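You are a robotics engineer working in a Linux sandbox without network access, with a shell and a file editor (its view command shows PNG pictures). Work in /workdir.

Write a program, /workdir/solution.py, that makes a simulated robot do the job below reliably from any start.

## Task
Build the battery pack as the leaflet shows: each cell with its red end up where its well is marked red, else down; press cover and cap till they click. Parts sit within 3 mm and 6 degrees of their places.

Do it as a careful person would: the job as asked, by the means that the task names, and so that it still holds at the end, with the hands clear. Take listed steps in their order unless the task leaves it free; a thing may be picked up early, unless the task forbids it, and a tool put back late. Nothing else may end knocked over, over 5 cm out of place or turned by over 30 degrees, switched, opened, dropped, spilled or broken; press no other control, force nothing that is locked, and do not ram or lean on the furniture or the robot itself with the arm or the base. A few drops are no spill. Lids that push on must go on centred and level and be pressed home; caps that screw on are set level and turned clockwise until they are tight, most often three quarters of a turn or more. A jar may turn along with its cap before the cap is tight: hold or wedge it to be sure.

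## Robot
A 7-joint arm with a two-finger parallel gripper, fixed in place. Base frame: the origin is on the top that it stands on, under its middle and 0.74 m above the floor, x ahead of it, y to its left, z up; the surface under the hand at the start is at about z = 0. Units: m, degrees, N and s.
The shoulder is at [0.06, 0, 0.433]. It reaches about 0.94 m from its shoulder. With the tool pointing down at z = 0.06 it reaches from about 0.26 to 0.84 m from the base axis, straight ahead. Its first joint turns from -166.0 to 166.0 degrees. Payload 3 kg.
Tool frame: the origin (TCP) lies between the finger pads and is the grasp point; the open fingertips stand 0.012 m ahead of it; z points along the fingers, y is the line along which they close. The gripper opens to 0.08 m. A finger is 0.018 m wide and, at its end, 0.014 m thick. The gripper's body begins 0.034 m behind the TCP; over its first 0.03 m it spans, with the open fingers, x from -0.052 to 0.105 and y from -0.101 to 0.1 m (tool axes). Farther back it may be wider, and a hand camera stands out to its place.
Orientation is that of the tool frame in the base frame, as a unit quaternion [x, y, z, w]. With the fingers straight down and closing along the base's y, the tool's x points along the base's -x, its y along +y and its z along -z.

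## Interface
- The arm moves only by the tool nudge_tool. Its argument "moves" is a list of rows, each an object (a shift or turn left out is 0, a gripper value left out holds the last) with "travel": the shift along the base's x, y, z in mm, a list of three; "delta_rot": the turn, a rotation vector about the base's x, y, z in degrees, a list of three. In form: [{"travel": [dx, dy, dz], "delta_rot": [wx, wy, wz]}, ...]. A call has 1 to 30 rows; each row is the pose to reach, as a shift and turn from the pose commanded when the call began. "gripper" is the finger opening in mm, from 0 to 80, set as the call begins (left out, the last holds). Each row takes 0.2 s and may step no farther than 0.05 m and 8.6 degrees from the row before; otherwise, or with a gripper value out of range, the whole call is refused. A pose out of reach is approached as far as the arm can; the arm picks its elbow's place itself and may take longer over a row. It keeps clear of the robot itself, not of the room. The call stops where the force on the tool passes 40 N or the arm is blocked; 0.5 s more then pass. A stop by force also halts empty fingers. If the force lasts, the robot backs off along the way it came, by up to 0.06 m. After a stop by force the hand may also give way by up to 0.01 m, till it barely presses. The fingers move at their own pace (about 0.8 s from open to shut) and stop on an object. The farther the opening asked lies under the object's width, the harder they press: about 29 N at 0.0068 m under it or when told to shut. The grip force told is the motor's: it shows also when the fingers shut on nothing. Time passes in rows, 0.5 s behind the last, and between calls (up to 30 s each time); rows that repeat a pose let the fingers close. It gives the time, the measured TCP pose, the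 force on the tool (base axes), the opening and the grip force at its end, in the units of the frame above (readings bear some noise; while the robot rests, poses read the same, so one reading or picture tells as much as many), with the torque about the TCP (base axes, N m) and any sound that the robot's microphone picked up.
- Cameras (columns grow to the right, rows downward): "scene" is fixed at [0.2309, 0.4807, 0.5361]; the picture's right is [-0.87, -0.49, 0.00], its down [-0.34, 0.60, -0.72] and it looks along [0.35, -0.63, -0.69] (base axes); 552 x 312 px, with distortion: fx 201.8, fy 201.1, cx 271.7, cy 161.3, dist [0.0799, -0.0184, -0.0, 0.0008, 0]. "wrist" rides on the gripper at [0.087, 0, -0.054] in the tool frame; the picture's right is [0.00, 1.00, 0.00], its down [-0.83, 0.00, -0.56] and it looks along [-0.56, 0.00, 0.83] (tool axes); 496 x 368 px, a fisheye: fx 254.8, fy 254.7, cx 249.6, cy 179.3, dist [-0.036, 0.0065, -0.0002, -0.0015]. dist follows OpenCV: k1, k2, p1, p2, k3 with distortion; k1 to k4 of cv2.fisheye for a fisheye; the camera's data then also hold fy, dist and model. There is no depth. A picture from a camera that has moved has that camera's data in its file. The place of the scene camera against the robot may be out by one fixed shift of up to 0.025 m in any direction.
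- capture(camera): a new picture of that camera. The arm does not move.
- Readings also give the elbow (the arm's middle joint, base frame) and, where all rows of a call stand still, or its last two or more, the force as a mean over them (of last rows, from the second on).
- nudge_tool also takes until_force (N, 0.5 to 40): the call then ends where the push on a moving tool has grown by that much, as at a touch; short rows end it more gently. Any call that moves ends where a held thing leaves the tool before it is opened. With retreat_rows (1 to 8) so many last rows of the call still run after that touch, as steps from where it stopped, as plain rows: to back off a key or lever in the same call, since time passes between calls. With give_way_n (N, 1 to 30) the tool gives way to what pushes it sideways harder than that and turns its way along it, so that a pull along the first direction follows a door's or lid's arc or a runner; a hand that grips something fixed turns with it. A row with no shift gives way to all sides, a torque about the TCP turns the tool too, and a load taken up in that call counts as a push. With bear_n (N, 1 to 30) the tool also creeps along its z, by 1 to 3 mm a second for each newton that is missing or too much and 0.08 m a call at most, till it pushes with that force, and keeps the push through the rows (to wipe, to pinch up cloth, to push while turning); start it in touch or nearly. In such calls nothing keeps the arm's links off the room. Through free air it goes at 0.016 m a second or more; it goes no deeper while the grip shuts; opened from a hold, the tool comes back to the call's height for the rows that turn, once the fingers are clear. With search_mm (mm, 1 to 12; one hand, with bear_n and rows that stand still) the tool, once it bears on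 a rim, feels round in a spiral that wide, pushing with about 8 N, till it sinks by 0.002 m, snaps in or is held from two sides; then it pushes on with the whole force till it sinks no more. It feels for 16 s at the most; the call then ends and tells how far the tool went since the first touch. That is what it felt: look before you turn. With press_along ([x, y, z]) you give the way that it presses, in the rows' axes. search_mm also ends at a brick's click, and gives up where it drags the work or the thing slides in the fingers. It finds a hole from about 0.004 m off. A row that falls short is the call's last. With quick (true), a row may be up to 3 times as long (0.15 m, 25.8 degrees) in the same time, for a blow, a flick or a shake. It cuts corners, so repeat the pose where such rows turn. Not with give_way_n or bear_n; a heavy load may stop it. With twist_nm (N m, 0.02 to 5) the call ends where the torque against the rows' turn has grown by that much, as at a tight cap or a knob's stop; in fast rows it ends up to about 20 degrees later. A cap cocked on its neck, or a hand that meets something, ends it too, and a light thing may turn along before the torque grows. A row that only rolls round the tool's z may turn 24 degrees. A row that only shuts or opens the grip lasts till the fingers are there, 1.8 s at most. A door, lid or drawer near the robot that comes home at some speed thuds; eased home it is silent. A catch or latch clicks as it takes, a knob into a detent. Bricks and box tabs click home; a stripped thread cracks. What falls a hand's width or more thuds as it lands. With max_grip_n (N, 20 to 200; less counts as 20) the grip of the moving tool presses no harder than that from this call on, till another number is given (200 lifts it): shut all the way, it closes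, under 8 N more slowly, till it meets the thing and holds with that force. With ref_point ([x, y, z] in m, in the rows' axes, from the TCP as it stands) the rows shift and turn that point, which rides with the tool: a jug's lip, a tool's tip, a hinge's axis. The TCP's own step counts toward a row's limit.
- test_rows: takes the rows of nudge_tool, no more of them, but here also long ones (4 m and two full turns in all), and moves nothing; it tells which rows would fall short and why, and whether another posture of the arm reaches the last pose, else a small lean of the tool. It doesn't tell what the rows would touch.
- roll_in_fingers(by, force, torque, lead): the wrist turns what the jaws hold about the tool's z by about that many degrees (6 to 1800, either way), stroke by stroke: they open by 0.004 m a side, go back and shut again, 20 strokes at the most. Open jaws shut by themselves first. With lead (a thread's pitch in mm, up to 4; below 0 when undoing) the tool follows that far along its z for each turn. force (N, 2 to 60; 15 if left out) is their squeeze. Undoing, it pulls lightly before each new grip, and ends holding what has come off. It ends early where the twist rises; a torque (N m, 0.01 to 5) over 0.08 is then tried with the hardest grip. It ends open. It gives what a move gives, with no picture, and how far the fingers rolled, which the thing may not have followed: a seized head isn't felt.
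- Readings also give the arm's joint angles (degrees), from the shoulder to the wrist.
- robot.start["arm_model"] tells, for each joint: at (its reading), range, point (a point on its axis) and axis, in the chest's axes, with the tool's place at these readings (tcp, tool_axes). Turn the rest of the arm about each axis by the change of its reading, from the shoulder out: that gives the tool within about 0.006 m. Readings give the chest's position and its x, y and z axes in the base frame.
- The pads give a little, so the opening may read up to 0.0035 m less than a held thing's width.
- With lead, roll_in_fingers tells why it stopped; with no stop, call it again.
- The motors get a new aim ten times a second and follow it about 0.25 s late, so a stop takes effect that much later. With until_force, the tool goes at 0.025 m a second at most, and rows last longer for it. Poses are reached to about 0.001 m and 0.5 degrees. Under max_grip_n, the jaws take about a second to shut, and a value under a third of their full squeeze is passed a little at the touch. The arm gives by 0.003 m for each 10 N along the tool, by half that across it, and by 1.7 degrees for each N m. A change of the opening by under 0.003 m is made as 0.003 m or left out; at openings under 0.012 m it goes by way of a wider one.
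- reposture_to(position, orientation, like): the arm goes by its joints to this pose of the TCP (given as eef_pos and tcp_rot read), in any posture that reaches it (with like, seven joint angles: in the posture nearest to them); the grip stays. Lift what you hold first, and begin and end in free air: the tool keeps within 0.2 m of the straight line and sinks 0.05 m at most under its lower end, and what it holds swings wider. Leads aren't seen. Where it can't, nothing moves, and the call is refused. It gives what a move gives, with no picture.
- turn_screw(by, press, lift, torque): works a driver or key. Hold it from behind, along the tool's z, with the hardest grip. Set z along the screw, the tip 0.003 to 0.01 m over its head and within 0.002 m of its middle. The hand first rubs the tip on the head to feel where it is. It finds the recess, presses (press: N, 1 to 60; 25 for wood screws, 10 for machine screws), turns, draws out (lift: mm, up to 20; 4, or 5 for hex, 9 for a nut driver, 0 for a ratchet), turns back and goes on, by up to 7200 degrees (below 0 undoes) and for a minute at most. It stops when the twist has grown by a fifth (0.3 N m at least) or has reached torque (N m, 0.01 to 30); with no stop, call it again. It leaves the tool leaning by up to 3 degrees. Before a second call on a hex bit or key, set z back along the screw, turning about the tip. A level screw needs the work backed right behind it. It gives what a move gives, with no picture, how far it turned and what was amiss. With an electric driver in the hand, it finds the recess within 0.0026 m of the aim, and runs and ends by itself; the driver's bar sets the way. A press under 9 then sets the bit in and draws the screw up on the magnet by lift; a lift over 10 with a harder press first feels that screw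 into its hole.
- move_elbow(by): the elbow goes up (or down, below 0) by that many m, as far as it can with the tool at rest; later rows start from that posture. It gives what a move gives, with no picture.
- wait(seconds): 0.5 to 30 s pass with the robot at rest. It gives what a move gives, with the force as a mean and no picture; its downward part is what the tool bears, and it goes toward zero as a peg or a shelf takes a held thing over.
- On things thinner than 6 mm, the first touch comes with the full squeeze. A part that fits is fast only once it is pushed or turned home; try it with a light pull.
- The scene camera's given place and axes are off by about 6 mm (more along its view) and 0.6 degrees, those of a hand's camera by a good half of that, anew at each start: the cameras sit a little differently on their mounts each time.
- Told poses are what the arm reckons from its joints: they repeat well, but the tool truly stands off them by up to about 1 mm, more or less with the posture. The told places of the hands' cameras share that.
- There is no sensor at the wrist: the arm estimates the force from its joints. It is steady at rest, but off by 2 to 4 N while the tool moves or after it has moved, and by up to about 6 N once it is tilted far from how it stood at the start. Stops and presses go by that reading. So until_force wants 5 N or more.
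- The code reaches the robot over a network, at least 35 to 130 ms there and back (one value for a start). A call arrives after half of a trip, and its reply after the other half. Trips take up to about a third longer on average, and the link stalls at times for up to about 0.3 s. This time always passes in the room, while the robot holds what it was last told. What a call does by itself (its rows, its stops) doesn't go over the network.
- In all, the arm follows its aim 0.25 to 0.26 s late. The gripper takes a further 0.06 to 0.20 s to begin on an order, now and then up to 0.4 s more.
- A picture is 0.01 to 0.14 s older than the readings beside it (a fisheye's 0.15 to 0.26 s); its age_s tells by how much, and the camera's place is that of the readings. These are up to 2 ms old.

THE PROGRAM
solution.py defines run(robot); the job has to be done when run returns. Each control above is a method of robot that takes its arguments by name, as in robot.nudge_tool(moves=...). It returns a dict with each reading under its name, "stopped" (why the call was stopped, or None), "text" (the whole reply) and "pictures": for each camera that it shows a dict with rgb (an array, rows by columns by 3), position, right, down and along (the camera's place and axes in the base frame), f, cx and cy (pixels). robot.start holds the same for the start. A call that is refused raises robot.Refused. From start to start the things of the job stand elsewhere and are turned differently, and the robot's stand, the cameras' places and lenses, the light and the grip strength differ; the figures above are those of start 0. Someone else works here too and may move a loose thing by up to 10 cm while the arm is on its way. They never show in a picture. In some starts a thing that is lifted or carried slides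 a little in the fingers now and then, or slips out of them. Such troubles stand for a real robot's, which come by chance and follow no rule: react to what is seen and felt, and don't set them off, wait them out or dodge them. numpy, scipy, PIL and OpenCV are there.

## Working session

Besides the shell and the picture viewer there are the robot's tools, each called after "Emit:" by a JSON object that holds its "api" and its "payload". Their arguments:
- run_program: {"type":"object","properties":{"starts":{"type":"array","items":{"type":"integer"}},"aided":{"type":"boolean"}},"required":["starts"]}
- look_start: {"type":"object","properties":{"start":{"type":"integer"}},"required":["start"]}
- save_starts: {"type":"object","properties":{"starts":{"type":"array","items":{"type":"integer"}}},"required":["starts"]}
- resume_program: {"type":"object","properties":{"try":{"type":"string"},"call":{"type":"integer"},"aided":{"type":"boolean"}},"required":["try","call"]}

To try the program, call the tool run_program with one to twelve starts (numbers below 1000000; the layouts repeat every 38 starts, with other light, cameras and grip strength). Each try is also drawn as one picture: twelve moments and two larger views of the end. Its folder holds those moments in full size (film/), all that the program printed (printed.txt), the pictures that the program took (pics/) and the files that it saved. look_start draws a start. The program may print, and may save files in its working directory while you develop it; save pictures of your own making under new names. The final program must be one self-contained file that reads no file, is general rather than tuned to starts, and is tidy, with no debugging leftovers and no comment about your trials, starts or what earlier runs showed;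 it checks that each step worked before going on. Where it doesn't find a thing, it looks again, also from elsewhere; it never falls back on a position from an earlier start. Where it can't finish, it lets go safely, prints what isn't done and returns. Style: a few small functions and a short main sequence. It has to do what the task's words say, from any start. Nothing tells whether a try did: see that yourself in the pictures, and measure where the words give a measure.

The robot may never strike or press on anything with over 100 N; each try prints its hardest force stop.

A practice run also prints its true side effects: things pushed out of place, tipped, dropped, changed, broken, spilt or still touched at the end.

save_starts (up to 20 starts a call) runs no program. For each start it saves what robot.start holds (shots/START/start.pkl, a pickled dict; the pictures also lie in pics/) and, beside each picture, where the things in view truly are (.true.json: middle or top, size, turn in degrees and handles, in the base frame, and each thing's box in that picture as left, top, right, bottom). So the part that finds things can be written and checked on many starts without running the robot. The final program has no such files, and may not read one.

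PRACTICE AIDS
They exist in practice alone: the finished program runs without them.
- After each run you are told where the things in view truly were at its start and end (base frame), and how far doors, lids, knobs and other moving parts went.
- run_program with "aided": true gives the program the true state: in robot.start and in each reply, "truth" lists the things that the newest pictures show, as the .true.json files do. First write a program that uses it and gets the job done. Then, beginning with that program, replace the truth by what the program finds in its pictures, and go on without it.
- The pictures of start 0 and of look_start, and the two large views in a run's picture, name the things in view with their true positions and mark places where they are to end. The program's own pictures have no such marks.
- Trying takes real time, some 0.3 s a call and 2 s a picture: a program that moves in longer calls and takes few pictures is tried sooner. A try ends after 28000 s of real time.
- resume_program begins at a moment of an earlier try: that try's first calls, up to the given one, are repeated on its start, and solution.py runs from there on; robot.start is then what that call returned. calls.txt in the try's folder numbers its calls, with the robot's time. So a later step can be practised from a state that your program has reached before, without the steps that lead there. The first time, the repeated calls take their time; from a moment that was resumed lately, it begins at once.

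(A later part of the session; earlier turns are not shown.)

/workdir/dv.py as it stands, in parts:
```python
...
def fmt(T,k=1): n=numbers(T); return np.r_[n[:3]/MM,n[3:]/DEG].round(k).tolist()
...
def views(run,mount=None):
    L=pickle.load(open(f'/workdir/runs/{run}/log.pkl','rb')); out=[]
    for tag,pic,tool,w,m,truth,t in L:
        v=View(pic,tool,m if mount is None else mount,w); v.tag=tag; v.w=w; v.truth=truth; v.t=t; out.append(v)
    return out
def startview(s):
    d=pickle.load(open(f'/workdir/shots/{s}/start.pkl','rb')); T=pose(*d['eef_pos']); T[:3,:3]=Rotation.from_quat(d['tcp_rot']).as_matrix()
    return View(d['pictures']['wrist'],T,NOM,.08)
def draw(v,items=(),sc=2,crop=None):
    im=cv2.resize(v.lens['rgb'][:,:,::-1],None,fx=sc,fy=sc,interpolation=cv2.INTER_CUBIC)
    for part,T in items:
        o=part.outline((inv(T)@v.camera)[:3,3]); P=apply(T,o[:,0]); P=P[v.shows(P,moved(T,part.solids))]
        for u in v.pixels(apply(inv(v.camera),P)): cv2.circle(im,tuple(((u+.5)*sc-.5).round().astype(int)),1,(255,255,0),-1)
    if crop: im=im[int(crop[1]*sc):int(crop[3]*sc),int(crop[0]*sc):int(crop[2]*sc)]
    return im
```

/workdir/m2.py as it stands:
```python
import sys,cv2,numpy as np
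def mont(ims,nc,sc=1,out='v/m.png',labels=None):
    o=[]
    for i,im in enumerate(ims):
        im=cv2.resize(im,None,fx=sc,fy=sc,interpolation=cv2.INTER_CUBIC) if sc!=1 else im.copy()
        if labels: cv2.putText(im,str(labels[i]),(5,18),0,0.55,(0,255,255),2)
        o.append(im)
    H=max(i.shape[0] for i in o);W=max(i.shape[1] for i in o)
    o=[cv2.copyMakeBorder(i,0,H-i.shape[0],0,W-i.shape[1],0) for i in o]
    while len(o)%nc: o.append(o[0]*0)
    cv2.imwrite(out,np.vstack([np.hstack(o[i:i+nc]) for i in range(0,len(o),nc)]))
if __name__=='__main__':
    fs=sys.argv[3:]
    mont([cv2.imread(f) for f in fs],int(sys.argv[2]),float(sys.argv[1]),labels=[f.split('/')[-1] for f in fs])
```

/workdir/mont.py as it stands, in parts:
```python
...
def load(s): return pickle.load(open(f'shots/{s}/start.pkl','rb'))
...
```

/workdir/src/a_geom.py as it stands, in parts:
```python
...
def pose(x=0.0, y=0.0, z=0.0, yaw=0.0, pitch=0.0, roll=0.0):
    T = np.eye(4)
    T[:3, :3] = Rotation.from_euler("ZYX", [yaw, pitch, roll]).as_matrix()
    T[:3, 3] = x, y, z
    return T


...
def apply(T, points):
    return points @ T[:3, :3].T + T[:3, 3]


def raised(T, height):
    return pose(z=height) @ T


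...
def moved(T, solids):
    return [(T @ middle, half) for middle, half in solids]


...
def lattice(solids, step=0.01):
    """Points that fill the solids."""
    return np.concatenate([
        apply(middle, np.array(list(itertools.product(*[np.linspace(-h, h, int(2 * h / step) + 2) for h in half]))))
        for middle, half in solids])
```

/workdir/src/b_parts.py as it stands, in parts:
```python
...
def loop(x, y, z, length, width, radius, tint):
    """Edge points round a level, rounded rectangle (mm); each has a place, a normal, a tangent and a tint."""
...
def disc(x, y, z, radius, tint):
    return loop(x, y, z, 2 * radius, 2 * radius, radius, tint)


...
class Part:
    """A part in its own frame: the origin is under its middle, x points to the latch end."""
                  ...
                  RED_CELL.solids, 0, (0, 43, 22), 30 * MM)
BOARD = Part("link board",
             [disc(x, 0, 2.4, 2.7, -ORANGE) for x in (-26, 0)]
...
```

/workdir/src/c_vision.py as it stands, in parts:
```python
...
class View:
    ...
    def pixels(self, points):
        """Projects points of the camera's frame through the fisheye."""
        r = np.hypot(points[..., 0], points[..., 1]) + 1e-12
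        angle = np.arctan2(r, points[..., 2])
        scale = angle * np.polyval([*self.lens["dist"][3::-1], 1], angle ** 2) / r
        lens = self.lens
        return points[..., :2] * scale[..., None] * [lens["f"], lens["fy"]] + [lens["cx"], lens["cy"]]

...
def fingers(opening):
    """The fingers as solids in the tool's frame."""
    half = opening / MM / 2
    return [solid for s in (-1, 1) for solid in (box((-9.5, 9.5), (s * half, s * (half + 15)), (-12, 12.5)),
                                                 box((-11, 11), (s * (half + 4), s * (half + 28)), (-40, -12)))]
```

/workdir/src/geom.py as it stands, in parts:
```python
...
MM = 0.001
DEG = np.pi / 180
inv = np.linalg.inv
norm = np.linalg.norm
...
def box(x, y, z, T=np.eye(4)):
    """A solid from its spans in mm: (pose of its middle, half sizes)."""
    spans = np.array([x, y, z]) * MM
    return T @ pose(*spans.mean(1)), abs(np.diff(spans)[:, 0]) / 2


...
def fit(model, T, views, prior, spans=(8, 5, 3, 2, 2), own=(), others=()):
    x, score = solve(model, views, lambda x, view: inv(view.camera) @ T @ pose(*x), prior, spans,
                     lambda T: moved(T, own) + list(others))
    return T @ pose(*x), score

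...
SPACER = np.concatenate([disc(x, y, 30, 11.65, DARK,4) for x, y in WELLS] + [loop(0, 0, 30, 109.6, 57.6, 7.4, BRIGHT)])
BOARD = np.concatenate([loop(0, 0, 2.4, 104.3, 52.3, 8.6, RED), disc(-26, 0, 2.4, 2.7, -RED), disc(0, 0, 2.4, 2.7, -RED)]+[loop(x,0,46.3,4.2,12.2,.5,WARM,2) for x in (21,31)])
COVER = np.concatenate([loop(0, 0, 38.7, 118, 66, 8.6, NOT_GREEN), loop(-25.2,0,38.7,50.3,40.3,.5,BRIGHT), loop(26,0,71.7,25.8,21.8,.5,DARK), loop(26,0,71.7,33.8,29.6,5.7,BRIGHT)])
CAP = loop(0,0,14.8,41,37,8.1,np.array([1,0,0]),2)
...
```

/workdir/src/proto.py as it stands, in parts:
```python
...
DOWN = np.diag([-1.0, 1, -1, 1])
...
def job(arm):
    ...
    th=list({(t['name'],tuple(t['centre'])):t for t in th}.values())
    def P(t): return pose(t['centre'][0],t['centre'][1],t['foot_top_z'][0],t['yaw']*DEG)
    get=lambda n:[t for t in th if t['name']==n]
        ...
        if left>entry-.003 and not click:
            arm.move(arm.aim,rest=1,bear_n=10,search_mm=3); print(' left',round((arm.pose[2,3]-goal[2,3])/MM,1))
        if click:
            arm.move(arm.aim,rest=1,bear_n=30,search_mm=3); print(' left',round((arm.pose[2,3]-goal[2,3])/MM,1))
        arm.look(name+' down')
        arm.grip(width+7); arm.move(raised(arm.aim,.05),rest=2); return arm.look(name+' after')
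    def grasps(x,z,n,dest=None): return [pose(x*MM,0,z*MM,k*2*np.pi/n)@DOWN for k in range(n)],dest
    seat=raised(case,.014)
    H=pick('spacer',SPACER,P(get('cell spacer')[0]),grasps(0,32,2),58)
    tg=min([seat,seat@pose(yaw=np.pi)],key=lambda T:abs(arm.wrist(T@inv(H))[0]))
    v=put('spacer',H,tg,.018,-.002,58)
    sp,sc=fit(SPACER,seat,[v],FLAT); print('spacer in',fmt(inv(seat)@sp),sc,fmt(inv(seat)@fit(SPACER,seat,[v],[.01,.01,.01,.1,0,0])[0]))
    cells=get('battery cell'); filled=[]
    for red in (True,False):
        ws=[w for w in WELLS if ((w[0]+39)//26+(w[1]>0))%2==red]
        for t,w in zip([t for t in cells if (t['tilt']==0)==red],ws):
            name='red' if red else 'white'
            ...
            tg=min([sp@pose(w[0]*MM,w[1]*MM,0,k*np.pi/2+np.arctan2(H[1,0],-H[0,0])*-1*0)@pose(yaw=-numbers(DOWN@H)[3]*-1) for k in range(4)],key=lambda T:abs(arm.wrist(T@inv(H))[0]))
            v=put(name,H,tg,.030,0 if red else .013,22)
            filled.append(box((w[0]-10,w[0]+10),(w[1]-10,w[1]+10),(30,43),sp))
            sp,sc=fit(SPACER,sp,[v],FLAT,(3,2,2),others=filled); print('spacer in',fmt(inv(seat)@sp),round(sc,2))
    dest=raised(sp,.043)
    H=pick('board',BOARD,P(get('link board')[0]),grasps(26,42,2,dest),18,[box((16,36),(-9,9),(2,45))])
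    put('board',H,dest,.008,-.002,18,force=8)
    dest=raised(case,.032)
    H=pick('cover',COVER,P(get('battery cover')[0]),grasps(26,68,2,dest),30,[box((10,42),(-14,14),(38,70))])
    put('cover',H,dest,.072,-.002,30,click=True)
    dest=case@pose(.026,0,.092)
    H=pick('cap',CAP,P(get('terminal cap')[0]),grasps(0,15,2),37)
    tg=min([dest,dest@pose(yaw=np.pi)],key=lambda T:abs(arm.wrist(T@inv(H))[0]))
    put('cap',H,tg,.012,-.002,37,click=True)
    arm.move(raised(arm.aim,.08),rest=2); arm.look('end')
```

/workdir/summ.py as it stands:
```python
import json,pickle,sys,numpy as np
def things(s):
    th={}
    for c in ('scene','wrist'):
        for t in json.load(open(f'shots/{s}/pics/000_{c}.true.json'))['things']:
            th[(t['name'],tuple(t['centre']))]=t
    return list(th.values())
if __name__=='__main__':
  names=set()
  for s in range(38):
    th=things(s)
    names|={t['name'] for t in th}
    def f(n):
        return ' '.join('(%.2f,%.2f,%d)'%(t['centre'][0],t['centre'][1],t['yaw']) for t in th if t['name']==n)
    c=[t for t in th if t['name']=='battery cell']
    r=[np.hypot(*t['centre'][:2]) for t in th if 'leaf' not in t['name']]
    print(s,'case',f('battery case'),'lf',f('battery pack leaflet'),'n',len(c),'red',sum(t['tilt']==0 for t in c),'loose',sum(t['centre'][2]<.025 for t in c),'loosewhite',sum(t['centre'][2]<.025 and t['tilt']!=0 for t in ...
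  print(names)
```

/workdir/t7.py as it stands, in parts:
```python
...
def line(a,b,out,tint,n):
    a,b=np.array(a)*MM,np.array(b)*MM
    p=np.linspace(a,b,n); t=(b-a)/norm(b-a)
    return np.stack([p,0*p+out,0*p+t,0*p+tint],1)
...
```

View /workdir/v/m.png

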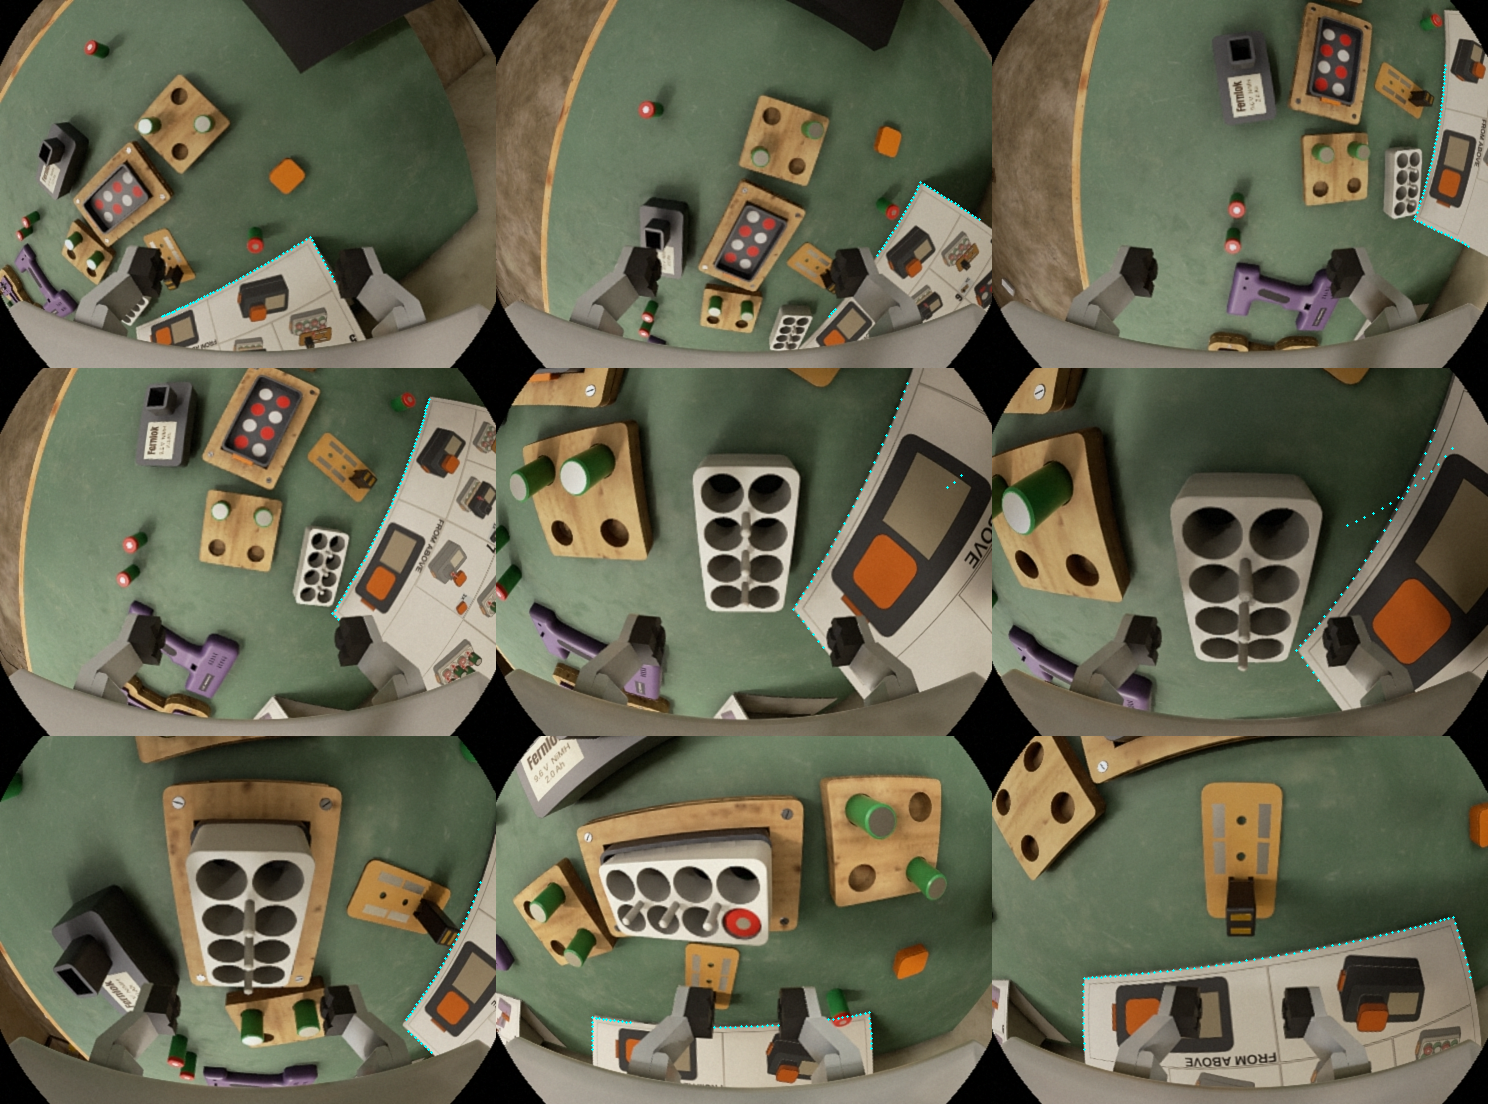

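```bash
cd /workdir && cat > t8.py <<'E'
from dv import *
from summ import things
HAND=[box((-52,40),(-101,101),(-130,-34)),box((40,105),(-45,45),(-100,-34))]
HP=lattice(HAND,.012)
for s in range(38):
    th=things(s); c=[t for t in th if t['name']=='battery case']
    if not c: print(s,'no case'); continue
    c=c[0]; C=pose(*c['centre'][:2],0,c['yaw']*DEG)@pose(-.0025)
    v=startview(s); lf=[t for t in th if 'leaf' in t['name']]
    L=(pose(*lf[0]['centre'][:2],0,lf[0]['yaw']*DEG) if lf else C@pose(0,.324))@pose(0,-.0975,.006,0,0,60*DEG)
    leaf=moved(L,[box((-210,210),(0,300),(-30,0))])
    P=lambda t:pose(*t['centre'][:2],t['foot_top_z'][0],t['yaw']*DEG)
    kinds={'cell spacer':SPACER,'battery cell':RED_CELL,'link board':BOARD,'battery cover':COVER,'terminal cap':CAP}
    items=[(kinds[t['name']],P(t)) for t in th if t['name'] in kinds]
    order=[SPACER,RED_CELL,BOARD,COVER,CAP]; out=[]
    for p,T in items:
        obs=[x for q,U in items if U is not T and order.index(q)>=order.index(p) for x in moved(U,q.solids)]
        obs+=moved(C,[box((-82,82),(-52,52),(0,20)),box((-59,64),(-33,33),(0,32))])
        if p is CAP: obs+=moved(raised(C,.032),COVER.solids)
        elif p is not SPACER: obs+=moved(raised(C,.014),SPACER.solids)
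        x,z,w=p.grip; pts=np.r_[HP,lattice(fingers((w+14)*MM),.005)]
        g=[]
        for yaw in range(0,360,180 if p.turns else 30):
            G=T@pose(x*MM,0,z*MM,yaw*DEG)@DOWN; g.append((gap(apply(G,pts),obs),gap(apply(G,pts),leaf)))
        b=max(g,key=min)
        if min(b)<.006: out.append((p.name,np.round(np.array(g)/MM).astype(int).tolist() if p.turns else np.round(np.array(b)/MM).tolist()))
    print(s,c['yaw'],'hand',fmt(inv(C)@v.tool@DOWN,0)[:3],'base',fmt(inv(C),0)[:2],'leaf',[fmt(inv(C)@pose(*t['centre'],t['yaw']*DEG),0)[:2] for t in lf], len(items),out)
E
python t8.py
```

```text
0 0.0 hand [123.0, -162.0, 355.0] base [-410.0, -250.0] leaf [] 12 [('cap', [[-16, 225], [-16, 232]])]
1 0.0 hand [-212.0, 123.0, 319.0] base [-460.0, -200.0] leaf [[-1.0, 324.0]] 12 [('spacer', [[19, -7], [22, -10]])]
2 0.0 hand [22.0, -152.0, 270.0] base [-460.0, -200.0] leaf [] 12 []
3 -90.0 hand [111.0, -182.0, 327.0] base [-361.0, -200.0] leaf [] 12 [('cover', [[141, -15], [187, -15]])]
4 0.0 hand [23.0, -105.0, 345.0] base [-460.0, -150.0] leaf [] 12 []
5 no case
6 0.0 hand [43.0, -284.0, 349.0] base [-460.0, -200.0] leaf [] 12 [('link board', [[36, 4], [38, 1]])]
7 -135.0 hand [-322.0, -123.0, 262.0] base [190.0, -250.0] leaf [] 12 []
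8 45.0 hand [-186.0, 74.0, 298.0] base [-460.0, -199.0] leaf [[107.0, 322.0]] 12 [('spacer', [[27, -2], [27, -2]])]
9 0.0 hand [-229.0, 203.0, 266.0] base [-410.0, -200.0] leaf [[59.0, 324.0]] 12 [('cap', [[-13, 248], [-16, 237]])]
10 0.0 hand [18.0, -330.0, 305.0] base [-460.0, -250.0] leaf [] 12 [('cap', [[133, -14], [82, -14]])]
11 0.0 hand [-85.0, 130.0, 335.0] base [-460.0, -250.0] leaf [[-1.0, 324.0]] 12 [('red-up cell', [6.0, 107.0])]
12 0.0 hand [74.0, -285.0, 275.0] base [-460.0, -200.0] leaf [] 12 [('link board', [[44, 5], [56, -12]])]
13 -45.0 hand [-159.0, 291.0, 286.0] base [-360.0, -150.0] leaf [[-24.0, 319.0]] 12 []
14 0.0 hand [-64.0, 75.0, 255.0] base [-410.0, -250.0] leaf [[3.0, 324.0]] 12 [('cap', [[70, -7], [119, -6]])]
15 no case
16 no case
17 -45.0 hand [-51.0, 111.0, 290.0] base [-460.0, -150.0] leaf [[23.0, 326.0]] 12 []
18 0.0 hand [-101.0, 207.0, 324.0] base [-410.0, -200.0] leaf [[-35.0, 317.0]] 12 [('link board', [[40, -6], [38, -1]])]
19 45.0 hand [-219.0, 102.0, 338.0] base [-460.0, -199.0] leaf [[-36.0, 327.0]] 12 []
20 0.0 hand [96.0, -27.0, 330.0] base [-410.0, -250.0] leaf [[77.0, 325.0]] 12 []
21 0.0 hand [-85.0, 162.0, 354.0] base [-360.0, -250.0] leaf [[22.0, 325.0]] 12 [('cap', [[-16, 233], [-16, 238]])]
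22 0.0 hand [-160.0, 182.0, 312.0] base [-460.0, -200.0] leaf [[-1.0, 324.0]] 12 []
23 0.0 hand [62.0, -143.0, 323.0] base [-410.0, -250.0] leaf [] 12 [('spacer', [[66, -11], [59, -5]])]
24 45.0 hand [-105.0, -34.0, 280.0] base [-460.0, -250.0] leaf [[-0.0, 324.0]] 12 []
25 0.0 hand [-268.0, 162.0, 326.0] base [-410.0, -250.0] leaf [[-1.0, 324.0]] 12 [('cap', [[73, -9], [65, -9]])]
26 0.0 hand [55.0, 18.0, 300.0] base [-460.0, -200.0] leaf [[-85.0, 315.0]] 12 [('cap', [[-16, 212], [-16, 206]])]
27 0.0 hand [13.0, 99.0, 316.0] base [-460.0, -200.0] leaf [[34.0, 298.0]] 12 [('red-up cell', [6.0, 18.0])]
28 0.0 hand [71.0, -305.0, 334.0] base [-410.0, -250.0] leaf [] 12 []
29 0.0 hand [25.0, -198.0, 282.0] base [-460.0, -200.0] leaf [] 12 [('cap', [[124, -14], [176, -15]])]
30 0.0 hand [25.0, -206.0, 331.0] base [-460.0, -200.0] leaf [] 12 []
31 no case
32 0.0 hand [36.0, 79.0, 294.0] base [-310.0, -250.0] leaf [[-75.0, 302.0]] 12 []
33 0.0 hand [27.0, -220.0, 294.0] base [-460.0, -250.0] leaf [] 12 []
34 -45.0 hand [122.0, -76.0, 252.0] base [-410.0, -250.0] leaf [] 12 [('cap', [[-16, 241], [-16, 236]])]
35 0.0 hand [-121.0, 123.0, 322.0] base [-410.0, -250.0] leaf [[66.0, 322.0]] 12 [('link board', [[27, -4], [5, -1]]), ('cap', [[128, -15], [128, -1]])]
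36 0.0 hand [49.0, -282.0, 313.0] base [-460.0, -200.0] leaf [] 12 []
37 no case
```

```bash
cd /workdir && cat > t9.py <<'E'
from dv import *
HAND=[box((-22,22),(-101,101),(-64,-34)),box((-32,32),(-101,101),(-120,-64)),box((-52,105),(-25,25),(-90,-34))]
ims=[]
for s in range(38):
    d=pickle.load(open(f'/workdir/shots/{s}/start.pkl','rb')); T=startview(s).tool; p=d['pictures']['scene']
    R=np.array([p['right'],p['down'],p['along']]); K=np.array([[p['f'],0,p['cx']],[0,p.get('fy',p['f']),p['cy']],[0,0,1]])
    def pr(P): return cv2.projectPoints((P-p['position'])@R.T,np.zeros(3),np.zeros(3),K,np.array(p.get('dist',[0]*5),float))[0].reshape(-1,2)
    c=pr(apply(T,np.array([[0,0,-.07]])))[0]; dist=(apply(T,np.array([0,0,-.07]))-p['position'])@R[2]; h,w=p['rgb'].shape[:2]
    if not(20<c[0]<w-20 and 5<c[1]<h-20) or dist<0: continue
    k=p['f']/dist; sc=1500/k
    A=np.array([[sc,0,240-sc*c[0]],[0,sc,200-sc*c[1]]])
    im=cv2.warpAffine(p['rgb'][:,:,::-1],A,(480,400),flags=cv2.INTER_CUBIC)
    for m,hf in HAND:
        C=np.array(list(itertools.product(*[(-a,a) for a in hf]))); U=pr(apply(T@m,C))@A[:,:2].T+A[:,2]
        for i in range(8):
            for b in (1,2,4):
                if not i&b: cv2.line(im,tuple(U[i].astype(int)),tuple(U[i|b].astype(int)),(255,255,0),1)
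    ims.append((k,s,im))
ims.sort(key=lambda a:-a[0]); print([(s,int(k)) for k,s,_ in ims])
mont([i[2] for i in ims[:9]],3,labels=[i[1] for i in ims[:9]])
E
python t9.py
```

```text
[(9, 979), (15, 867), (27, 790), (32, 768), (25, 618), (11, 612), (8, 591), (3, 590), (24, 586), (20, 557), (1, 549), (30, 521), (26, 494), (0, 468), (33, 462), (29, 438), (36, 436), (23, 411), (2, 397), (19, 386), (16, 383), (10, 362), (5, 349), (37, 346), (6, 341), (17, 341), (4, 319), (12, 319), (13, 316), (7, 312), (28, 294), (18, 281), (34, 262), (22, 251), (21, 245), (14, 216), (35, 215)]
```

View /workdir/v/m.png

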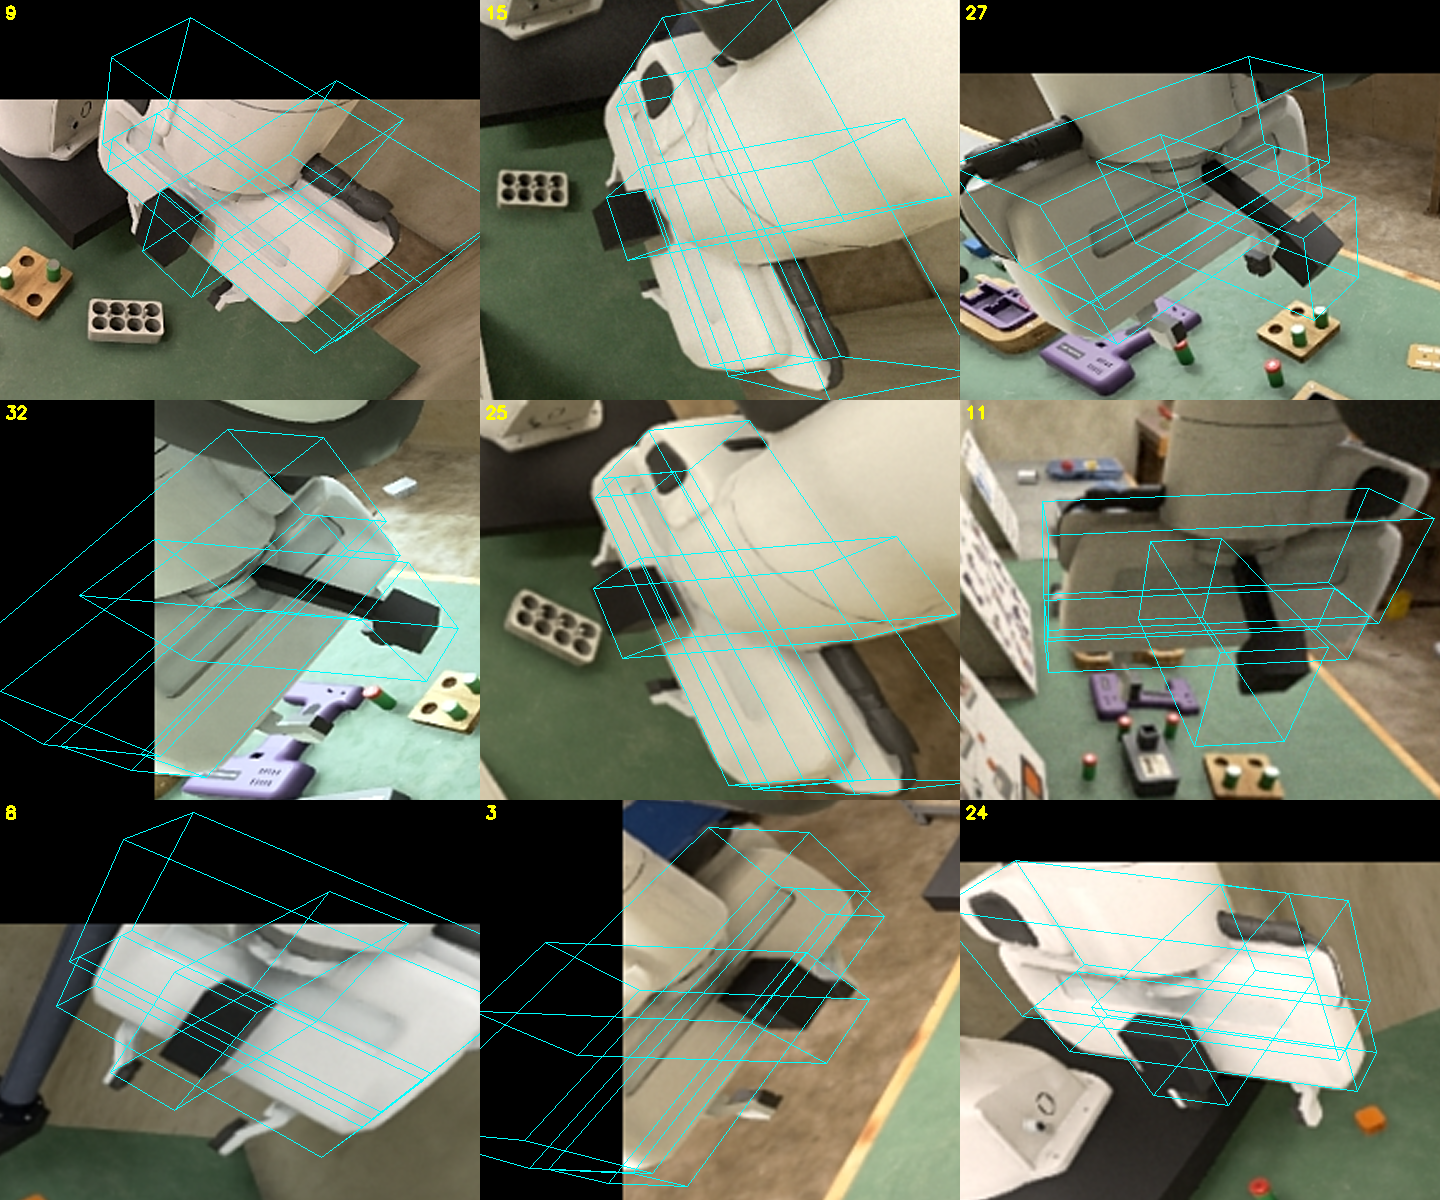

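```bash
cd /workdir && cat > t8.py <<'E'
from dv import *
from summ import things
HAND=[box((-52,26),(-101,101),(-130,-34)),box((26,105),(-22,22),(-100,-34))]
HP=lattice(HAND,.012)
GR={SPACER:[(0,32,0,58),(0,44,90,56)],RED_CELL:[(0,44,y,22) for y in range(0,180,30)],BOARD:[(26,42,0,18),(26,42,90,20)],COVER:[(26,68,0,30),(26,68,90,34)],CAP:[(0,15,0,37),(0,15,90,41)]}
for s in range(38):
    th=things(s); c=[t for t in th if t['name']=='battery case']
    if not c: continue
    c=c[0]; C=pose(*c['centre'][:2],0,c['yaw']*DEG)@pose(-.0025)
    v=startview(s); lf=[t for t in th if 'leaf' in t['name']]
    L=(pose(*lf[0]['centre'][:2],0,lf[0]['yaw']*DEG) if lf else C@pose(0,.324))@pose(0,-.0975,.006,0,0,60*DEG)
    leaf=moved(L,[box((-210,210),(0,300),(-30,0))])
    P=lambda t:pose(*t['centre'][:2],t['foot_top_z'][0],t['yaw']*DEG)
    kinds={'cell spacer':SPACER,'battery cell':RED_CELL,'link board':BOARD,'battery cover':COVER,'terminal cap':CAP}
    items=[(kinds[t['name']],P(t)) for t in th if t['name'] in kinds]
    order=[SPACER,RED_CELL,BOARD,COVER,CAP]; out=[]
    for p,T in items:
        obs=[x for q,U in items if U is not T and order.index(q)>=order.index(p) for x in moved(U,q.solids)]
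        obs+=moved(C,[box((-82,82),(-52,52),(0,20)),box((-59,64),(-33,33),(0,32))])
        if p is CAP: obs+=moved(raised(C,.032),COVER.solids)
        elif p is not SPACER: obs+=moved(raised(C,.014),SPACER.solids)
        g=[]
        for x,z,y0,w in GR[p]:
          pts=np.r_[HP,lattice(fingers((w+14)*MM),.005)]
          for yaw in (y0,y0+180):
            G=T@pose(x*MM,0,z*MM,yaw*DEG)@DOWN; g.append((gap(apply(G,pts),obs),gap(apply(G,pts),leaf)))
        b=max(g,key=min)
        if min(b)<.008: out.append((p.name,np.round(np.array(g)/MM).astype(int).tolist() if p.turns else np.round(np.array(b)/MM).tolist()))
    if out: print(s,out)
E
python t8.py; grep -n -i -A6 "test_rows" runs/00[457]_start1/calls.txt | head -20; grep -i "short\|reach" runs/00[2457]_start1/printed.txt | cut -c1-700 | head
```

```text
0 [('cap', [[-16, 225], [-16, 240], [-12, 237], [-14, 239]])]
9 [('cap', [[-13, 248], [-3, 250], [-9, 251], [-16, 236]])]
10 [('cap', [[133, -6], [82, -14], [86, 0], [86, -6]])]
11 [('red-up cell', [7.0, 89.0])]
12 [('link board', [[58, 5], [56, -2], [43, -1], [58, -12]])]
24 [('red-up cell', [7.0, 108.0])]
26 [('cap', [[-16, 219], [-16, 206], [-6, 221], [-16, 218]])]
29 [('cap', [[124, -15], [176, -15], [128, -15], [128, 5]])]
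34 [('cap', [[-13, 248], [-16, 236], [-14, 246], [1, 256]])]
35 [('link board', [[27, -4], [5, 3], [5, 26], [5, 0]]), ('cap', [[128, -15], [128, -1], [176, -14], [125, -15]])]
runs/005_start1/calls.txt:1:1 0.1 s test_rows
runs/005_start1/calls.txt:2:2 0.1 s test_rows
runs/005_start1/calls.txt:3:3 0.2 s test_rows
runs/005_start1/calls.txt:4:4 0.3 s test_rows
runs/005_start1/calls.txt:5:5 0.4 s test_rows
runs/005_start1/calls.txt:6:6 0.5 s test_rows
runs/005_start1/calls.txt-7-7 2.4 s nudge_tool
runs/005_start1/calls.txt-8-8 3.4 s wait
runs/005_start1/calls.txt-9-9 4.5 s wait
runs/005_start1/calls.txt-10-10 5.6 s wait
runs/005_start1/calls.txt-11-11 6.4 s nudge_tool
runs/005_start1/calls.txt-12-12 7.2 s nudge_tool
runs/005_start1/printed.txt:TEST [0.4, 0.2, 0.1] {'stopped': None, 'text': 'every row is in reach', 'every row is in reach': '', 'pictures': {}}
runs/005_start1/printed.txt:TEST [0.172, -0.089, 0.05] {'stopped': None, 'text': "would fall short: row 1 (row 1: the arm would meet the robot's body; short by 0.372 m and 0.0 degrees; no clear posture reaches the last pose from here; it does with the tool turned by [11.0, 11.0, 0.0] degrees about the base axes)", 'would fall short': "row 1 (row 1: the arm would meet the robot's body; short by 0.372 m and 0.0 degrees; no clear posture reaches the last pose from here; it does with the tool turned by [11.0, 11.0, 0.0] degrees about the base axes)", 'pictures': {}}
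runs/005_start1/printed.txt:TEST [0.172, -0.089, 0.05] {'stopped': None, 'text': "would fall short: row 1 (row 1: the arm would meet the robot's body; short by 0.371 m and 111.0 degrees; no clear posture reaches the last pose from here; it does with the tool turned by [15.0, 26.0, 0.0] degrees about the base axes)", 'would fall short': "row 1 (row 1: the arm would meet the robot's body; short by 0.371 m and 111.0 degrees; no clear posture reaches the last pose from here; it does with the tool turned by [15.0, 26.0, 0.0] degrees about the base axes)", 'pictures': {}}
runs/005_start1/printed.txt:TEST [0.216, 0.044, 0.05] {'stopped': None, 'text': "would fall short: row 1 (row 1: the arm would meet the robot's body; short by 0.208 m and 0.0 degrees; no clear posture reaches the last pose from here)", 'would fall short': "row 1 (row 1: the arm would meet the robot's body; short by 0.208 m and 0.0 degrees; no clear posture reaches the last pose from here)", 'pictures': {}}
runs/005_start1/printed.txt:TEST [0.277, 0.746, 0.07] {'stopped': None, 'text': 'every row is in reach', 'every row is in reach': '', 'pictures': {}}
runs/005_start1/printed.txt:TEST [0.9, 0.2, 0.07] {'stopped': None, 'text': 'would fall short: row 1 (row 1: the arm is stretched; short by 0.08 m and 0.0 degrees; no clear posture reaches the last pose from here)', 'would fall short': 'row 1 (row 1: the arm is stretched; short by 0.08 m and 0.0 degrees; no clear posture reaches the last pose from here)', 'pictures': {}}
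```

```bash
cd /workdir && python - <<'E'
import pickle
for s in (0,9):
    d=pickle.load(open(f'shots/{s}/start.pkl','rb'))
    print({k:v for k,v in d.items() if k not in('pictures','text')})
    print({k:v for k,v in d['pictures']['scene'].items() if k!='rgb'})
import numpy as np
print([np.round(pickle.load(open(f'shots/{s}/start.pkl','rb'))['arm_model']['joints'][0]['point'],3).tolist() for s in range(0,38,3)] if isinstance(d['arm_model'],dict) and 'joints' in d['arm_model'] else '')
E
```

```text
{'stopped': None, 'time': 0.0, 'eef_pos': [0.5336, 0.0877, 0.3548], 'tcp_rot': [-0.001, 1.0, 0.0, 0.001], 'wrist_force': [0.0, 0.0, 0.0], 'wrist_torque': [0.0, 0.0, 0.0], 'gripper_width': 0.0799, 'finger_force': 0.0, 'joint angles': [6.5, -5.5, 4.0, 137.2, 0.5, 48.2, 10.0], 'elbow': [0.1109, 0.011, 0.755], 'chest position': [-0.0001, 0.0001, 0.433], 'chest axes': [[1.0, -0.0004, 0.0], [0.0004, 1.0, 0.0], [0.0, 0.0, 1.0]], 'arm_model': {'at': [6.54, -5.52, 3.96, 137.22, 0.52, 48.21, 10.05], 'range': [[-164.0, 164.0], [-99.0, 99.0], [-164.0, 164.0], [6.0, 174.0], [-164.0, 164.0], [-33.0, 179.0], [-209.0, 119.0]], 'point': [[0.06, 0.0, 0.0], [0.06, 0.0, 0.0], [0.0298, -0.0035, 0.3146], [0.1105, 0.0115, 0.3225], [0.4466, 0.0724, 0.1286], [0.4466, 0.0724, 0.1286], [0.5334, 0.0879, 0.0218]], 'axis': [[0.0, 0.0, 1.0], [-0.1138, 0.9935, 0.0], [-0.0956, -0.011, 0.9954], [-0.1818, 0.9833, -0.0066], [0.735, 0.1314, -0.6653], [-0.1758, 0.9844, 0.0002], [0.0015, 0.0005, -1.0]], 'slides': [False, False, False, False, False, False, False], 'tcp': [0.5336, 0.0879, -0.0782], 'tool_axes': [[-1.0, -0.0014, -0.0015], [-0.0014, 1.0, 0.0005], [0.0015, 0.0005, -1.0]]}}
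{'position': array([0.2309, 0.4807, 0.5361]), 'right': array([-0.8713, -0.4908,  0.    ]), 'down': array([-0.3405,  0.6045, -0.7201]), 'along': array([ 0.3534, -0.6274, -0.6939]), 'f': 201.8, 'cx': 271.7, 'cy': 161.3, 'fy': 201.1, 'dist': array([ 0.0799, -0.0184, -0.    ,  0.0008,  0.    ]), 'model': 'radial', 'age_s': 0.079}
{'stopped': None, 'time': 0.0, 'eef_pos': [0.1815, 0.4032, 0.2658], 'tcp_rot': [0.001, 1.0, 0.0, 0.0], 'wrist_force': [0.0, 0.0, 0.0], 'wrist_torque': [0.0, 0.0, 0.0], 'gripper_width': 0.08, 'finger_force': 0.0, 'joint angles': [71.0, -4.2, 2.3, 152.1, 0.3, 32.0, 73.0], 'elbow': [0.0759, 0.0569, 0.7538], 'chest position': [0.0001, 0.0, 0.4331], 'chest axes': [[1.0, -0.0004, 0.0], [0.0004, 1.0, 0.0], [0.0, 0.0, 1.0]], 'arm_model': {'at': [70.98, -4.2, 2.3, 152.12, 0.32, 32.05, 73.05], 'range': [[-164.0, 164.0], [-99.0, 99.0], [-164.0, 164.0], [6.0, 174.0], [-164.0, 164.0], [-33.0, 179.0], [-209.0, 119.0]], 'point': [[0.06, 0.0, 0.0], [0.06, 0.0, 0.0], [0.0525, -0.0219, 0.3152], [0.0761, 0.0569, 0.3212], [0.1557, 0.3189, 0.0396], [0.1557, 0.3189, 0.0396], [0.1815, 0.4031, -0.0673]], 'axis': [[0.0, 0.0, 1.0], [-0.9454, 0.3259, 0.0], [-0.0239, -0.0692, 0.9973], [-0.9577, 0.2878, -0.0029], [0.1552, 0.5078, -0.8474], [-0.9563, 0.2924, 0.0001], [0.0001, 0.0005, -1.0]], 'slides': [False, False, False, False, False, False, False], 'tcp': [0.1815, 0.4032, -0.1673], 'tool_axes': [[-1.0, 0.0008, -0.0001], [0.0008, 1.0, 0.0005], [0.0001, 0.0005, -1.0]]}}
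{'position': array([0.3921, 0.4896, 0.5296]), 'right': array([-0.797,  0.604,  0.   ]), 'down': array([ 0.5474,  0.7223, -0.4227]), 'along': array([-0.2553, -0.3369, -0.9063]), 'f': 253.1, 'cx': 271.7, 'cy': 161.3, 'fy': 252.2, 'dist': array([ 0.0799, -0.0184, -0.    ,  0.0008,  0.    ]), 'model': 'radial', 'age_s': 0.025}
```

```bash
cd /workdir && cat > t10.py <<'E'
from dv import *
M=pickle.load(open('M1.pkl','rb')); V=views('006_start1',M)
tr=[t for t in __import__('summ').things(1)]
cells=[t for t in tr if t['name']=='battery cell']
for i,v in enumerate(V):
    if v.tag in('red far','white far'):
        p=RED_CELL if 'red' in v.tag else WHITE_CELL
        t=min(cells,key=lambda t:norm(np.array(t['centre'][:2])-v.tool[:2,3])); T=pose(*t['centre'][:2],.0025)
        o=[]
        for vs in ([v],[V[i+1]],[v,V[i+1]],[V[i+2]]):
            A,m=fit(p,T,vs,UPRIGHT); o.append((round(A[2,3]/MM-t['foot_top_z'][0]/MM,1),round(m,2)))
        A,m=fit(p,pose(*t['centre'][:2],t['foot_top_z'][0]),[V[i+2]]); H=inv(V[i+2].tool)@A
        B,m2=fit(p,V[i+3].tool@H,[V[i+3]],np.array([.02,.02,.01,0,.2,.2]),(4,3,2,2)); 
        B2,m3=fit(p,V[i+3].tool@H,[V[i+3]],LEVEL,(4,3,2,2)); 
        print(v.tag,o,'H',fmt(DOWN@H),round(m,2),'hover',fmt(DOWN@inv(V[i+3].tool)@B),round(m2,2),fmt(DOWN@inv(V[i+3].tool)@B2)[:2])
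st=[t for t in tr if t['name']=='cell stand']; print(st)
for hr,top in ((12,17),(12.5,17),(13,17),(13.5,17),(12.5,18)):
  for size in (99,100,101,102):
    ST=Part('stand',[disc(x,y,top,hr,-ORANGE) for x in (-27,27) for y in (-27,27)],[(loop(0,0,top,size,size,6,ORANGE),[0])],[box((-48,48),(-48,48),(0,top-1))],4)
    print(hr,top,size,[(fmt(a)[:4],round(m,2)) for t in st for a,m in [fit(ST,pose(*t['centre'][:2],0,t['yaw']*DEG),[V[i] for i in (48,49,54,55,56,57,60,61)],UPRIGHT)]])
E
python t10.py
```

```text
red far [(np.float64(1.5), np.float64(0.95)), (np.float64(1.0), np.float64(0.91)), (np.float64(1.0), np.float64(0.9)), (np.float64(1.1), np.float64(0.84))] H [1.0, -0.0, -44.1, -38.2, 0.5, -0.2] 0.68 hover [-0.2, -0.2, -42.7, -38.2, -0.2, 0.1] 0.85 [0.9, -0.1]
red far [(np.float64(1.3), np.float64(0.96)), (np.float64(1.6), np.float64(0.91)), (np.float64(1.6), np.float64(0.93)), (np.float64(1.6), np.float64(0.62))] H [0.2, -0.2, -43.9, -136.9, 0.1, -0.3] 0.47 hover [-1.7, -1.1, -41.9, -136.9, -0.6, 1.5] 0.86 [0.2, 0.2]
red far [(np.float64(0.9), np.float64(0.77)), (np.float64(1.0), np.float64(0.83)), (np.float64(0.8), np.float64(0.77)), (np.float64(1.5), np.float64(0.76))] H [0.9, -0.3, -43.9, -79.7, 0.0, -0.2] 0.55 hover [-1.0, -0.3, -42.0, -79.7, -0.4, 0.5] 0.81 [0.8, -0.2]
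red far [(np.float64(0.6), np.float64(0.9)), (np.float64(1.1), np.float64(0.81)), (np.float64(1.0), np.float64(0.86)), (np.float64(1.1), np.float64(0.78))] H [0.8, -0.1, -44.5, -73.4, 0.1, 0.2] 0.68 hover [-0.7, 0.0, -42.7, -73.4, -0.1, 0.9] 0.79 [0.8, -0.2]
white far [(np.float64(-6.0), np.float64(0.71)), (np.float64(-2.8), np.float64(0.64)), (np.float64(-1.1), np.float64(0.49)), (np.float64(-1.6), np.float64(0.53))] H [-1.2, -0.4, -44.9, -129.1, 0.0, 0.0] 0.45 hover [-3.2, -0.1, -43.7, -129.1, -0.4, -0.5] 0.65 [-2.1, -0.1]
white far [(np.float64(-3.8), np.float64(0.6)), (np.float64(-2.1), np.float64(0.53)), (np.float64(-0.8), np.float64(0.53)), (np.float64(-1.0), np.float64(0.46))] H [-1.4, -0.4, -44.4, -129.0, 0.0, -0.1] 0.4 hover [-3.1, -0.1, -43.6, -129.0, -0.5, -0.7] 0.73 [-2.2, -0.0]
white far [(np.float64(-0.6), np.float64(0.69)), (np.float64(-2.5), np.float64(0.61)), (np.float64(-0.6), np.float64(0.61)), (np.float64(-1.6), np.float64(0.52))] H [0.0, -0.1, -43.8, -106.0, -0.0, -0.2] 0.47 hover [-2.2, -0.7, -42.6, -106.0, -1.0, -0.4] 0.72 [-1.0, -0.3]
white far [(np.float64(-4.9), np.float64(0.68)), (np.float64(-1.8), np.float64(0.62)), (np.float64(-1.1), np.float64(0.59)), (np.float64(4.0), np.float64(0.31))] H [0.7, -0.3, -44.0, -105.8, -0.2, 0.0] 0.57 hover [-1.0, -0.3, -43.4, -105.8, -0.6, -0.9] 0.84 [0.1, -0.2]
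[{'name': 'cell stand', 'centre': [0.305, 0.176, 0.009], 'size': [0.1, 0.1, 0.017], 'yaw': 9.0, 'tilt': 0, 'foot_top_z': [0.0, 0.017], 'box': [121, 89, 198, 160]}]
12 17 99 [([305.8, 175.2, 1.1, 8.7], np.float64(0.82))]
12 17 100 [([305.3, 175.3, 0.7, 8.7], np.float64(0.82))]
12 17 101 [([304.7, 175.5, 0.2, 8.7], np.float64(0.8))]
12 17 102 [([304.1, 175.6, -0.4, 8.7], np.float64(0.71))]
12.5 17 99 [([305.8, 175.4, 1.1, 8.6], np.float64(0.71))]
12.5 17 100 [([304.9, 175.4, 0.4, 8.7], np.float64(0.76))]
12.5 17 101 [([304.2, 175.6, -0.1, 8.7], np.float64(0.72))]
12.5 17 102 [([303.6, 175.7, -0.6, 8.7], np.float64(0.67))]
13 17 99 [([306.2, 175.5, 1.3, 8.7], np.float64(0.56))]
13 17 100 [([304.8, 175.5, 0.4, 8.7], np.float64(0.54))]
13 17 101 [([303.9, 175.4, -0.3, 8.5], np.float64(0.56))]
13 17 102 [([303.1, 175.6, -0.9, 8.5], np.float64(0.53))]
13.5 17 99 [([306.3, 175.6, 1.3, 8.8], np.float64(0.42))]
13.5 17 100 [([304.8, 175.3, 0.6, 8.7], np.float64(0.4))]
13.5 17 101 [([303.7, 175.0, -0.2, 8.5], np.float64(0.45))]
13.5 17 102 [([303.1, 175.0, -0.6, 8.6], np.float64(0.46))]
12.5 18 99 [([305.3, 175.5, -0.2, 8.6], np.float64(0.73))]
12.5 18 100 [([304.5, 175.6, -0.7, 8.7], np.float64(0.74))]
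12.5 18 101 [([304.1, 175.6, -1.2, 8.7], np.float64(0.68))]
12.5 18 102 [([303.6, 175.7, -1.6, 8.8], np.float64(0.63))]
```

```bash
cd /workdir && cat > t11.py <<'E'
from dv import *
M=pickle.load(open('M1.pkl','rb')); V=views('006_start1',M)
cells=[t for t in __import__('summ').things(1) if t['name']=='battery cell']
ims=[]
for i in (15,16,17,39,40,41,57,58,59):
    v=V[i]; p=RED_CELL if 'red' in v.tag else WHITE_CELL
    g=V[i] if 'gripped' in v.tag else V[i-1] if 'hover' in v.tag else V[i+1]
    t=min(cells,key=lambda t:norm(np.array(t['centre'][:2])-g.tool[:2,3])); T=pose(*t['centre'][:2],t['foot_top_z'][0]+.0007)
    T,m=fit(p,T,[g])
    if 'hover' in v.tag: T=v.tool@inv(g.tool)@T
    u=v.pixels(apply(inv(v.camera)@T,np.array([0,0,.025]))).astype(int)
    ims.append(draw(v,[(p,T)],4,(u[0]-55,u[1]-60,u[0]+55,u[1]+65)))
mont(ims,3)
E
python t11.py
```

```text
(no output)
```

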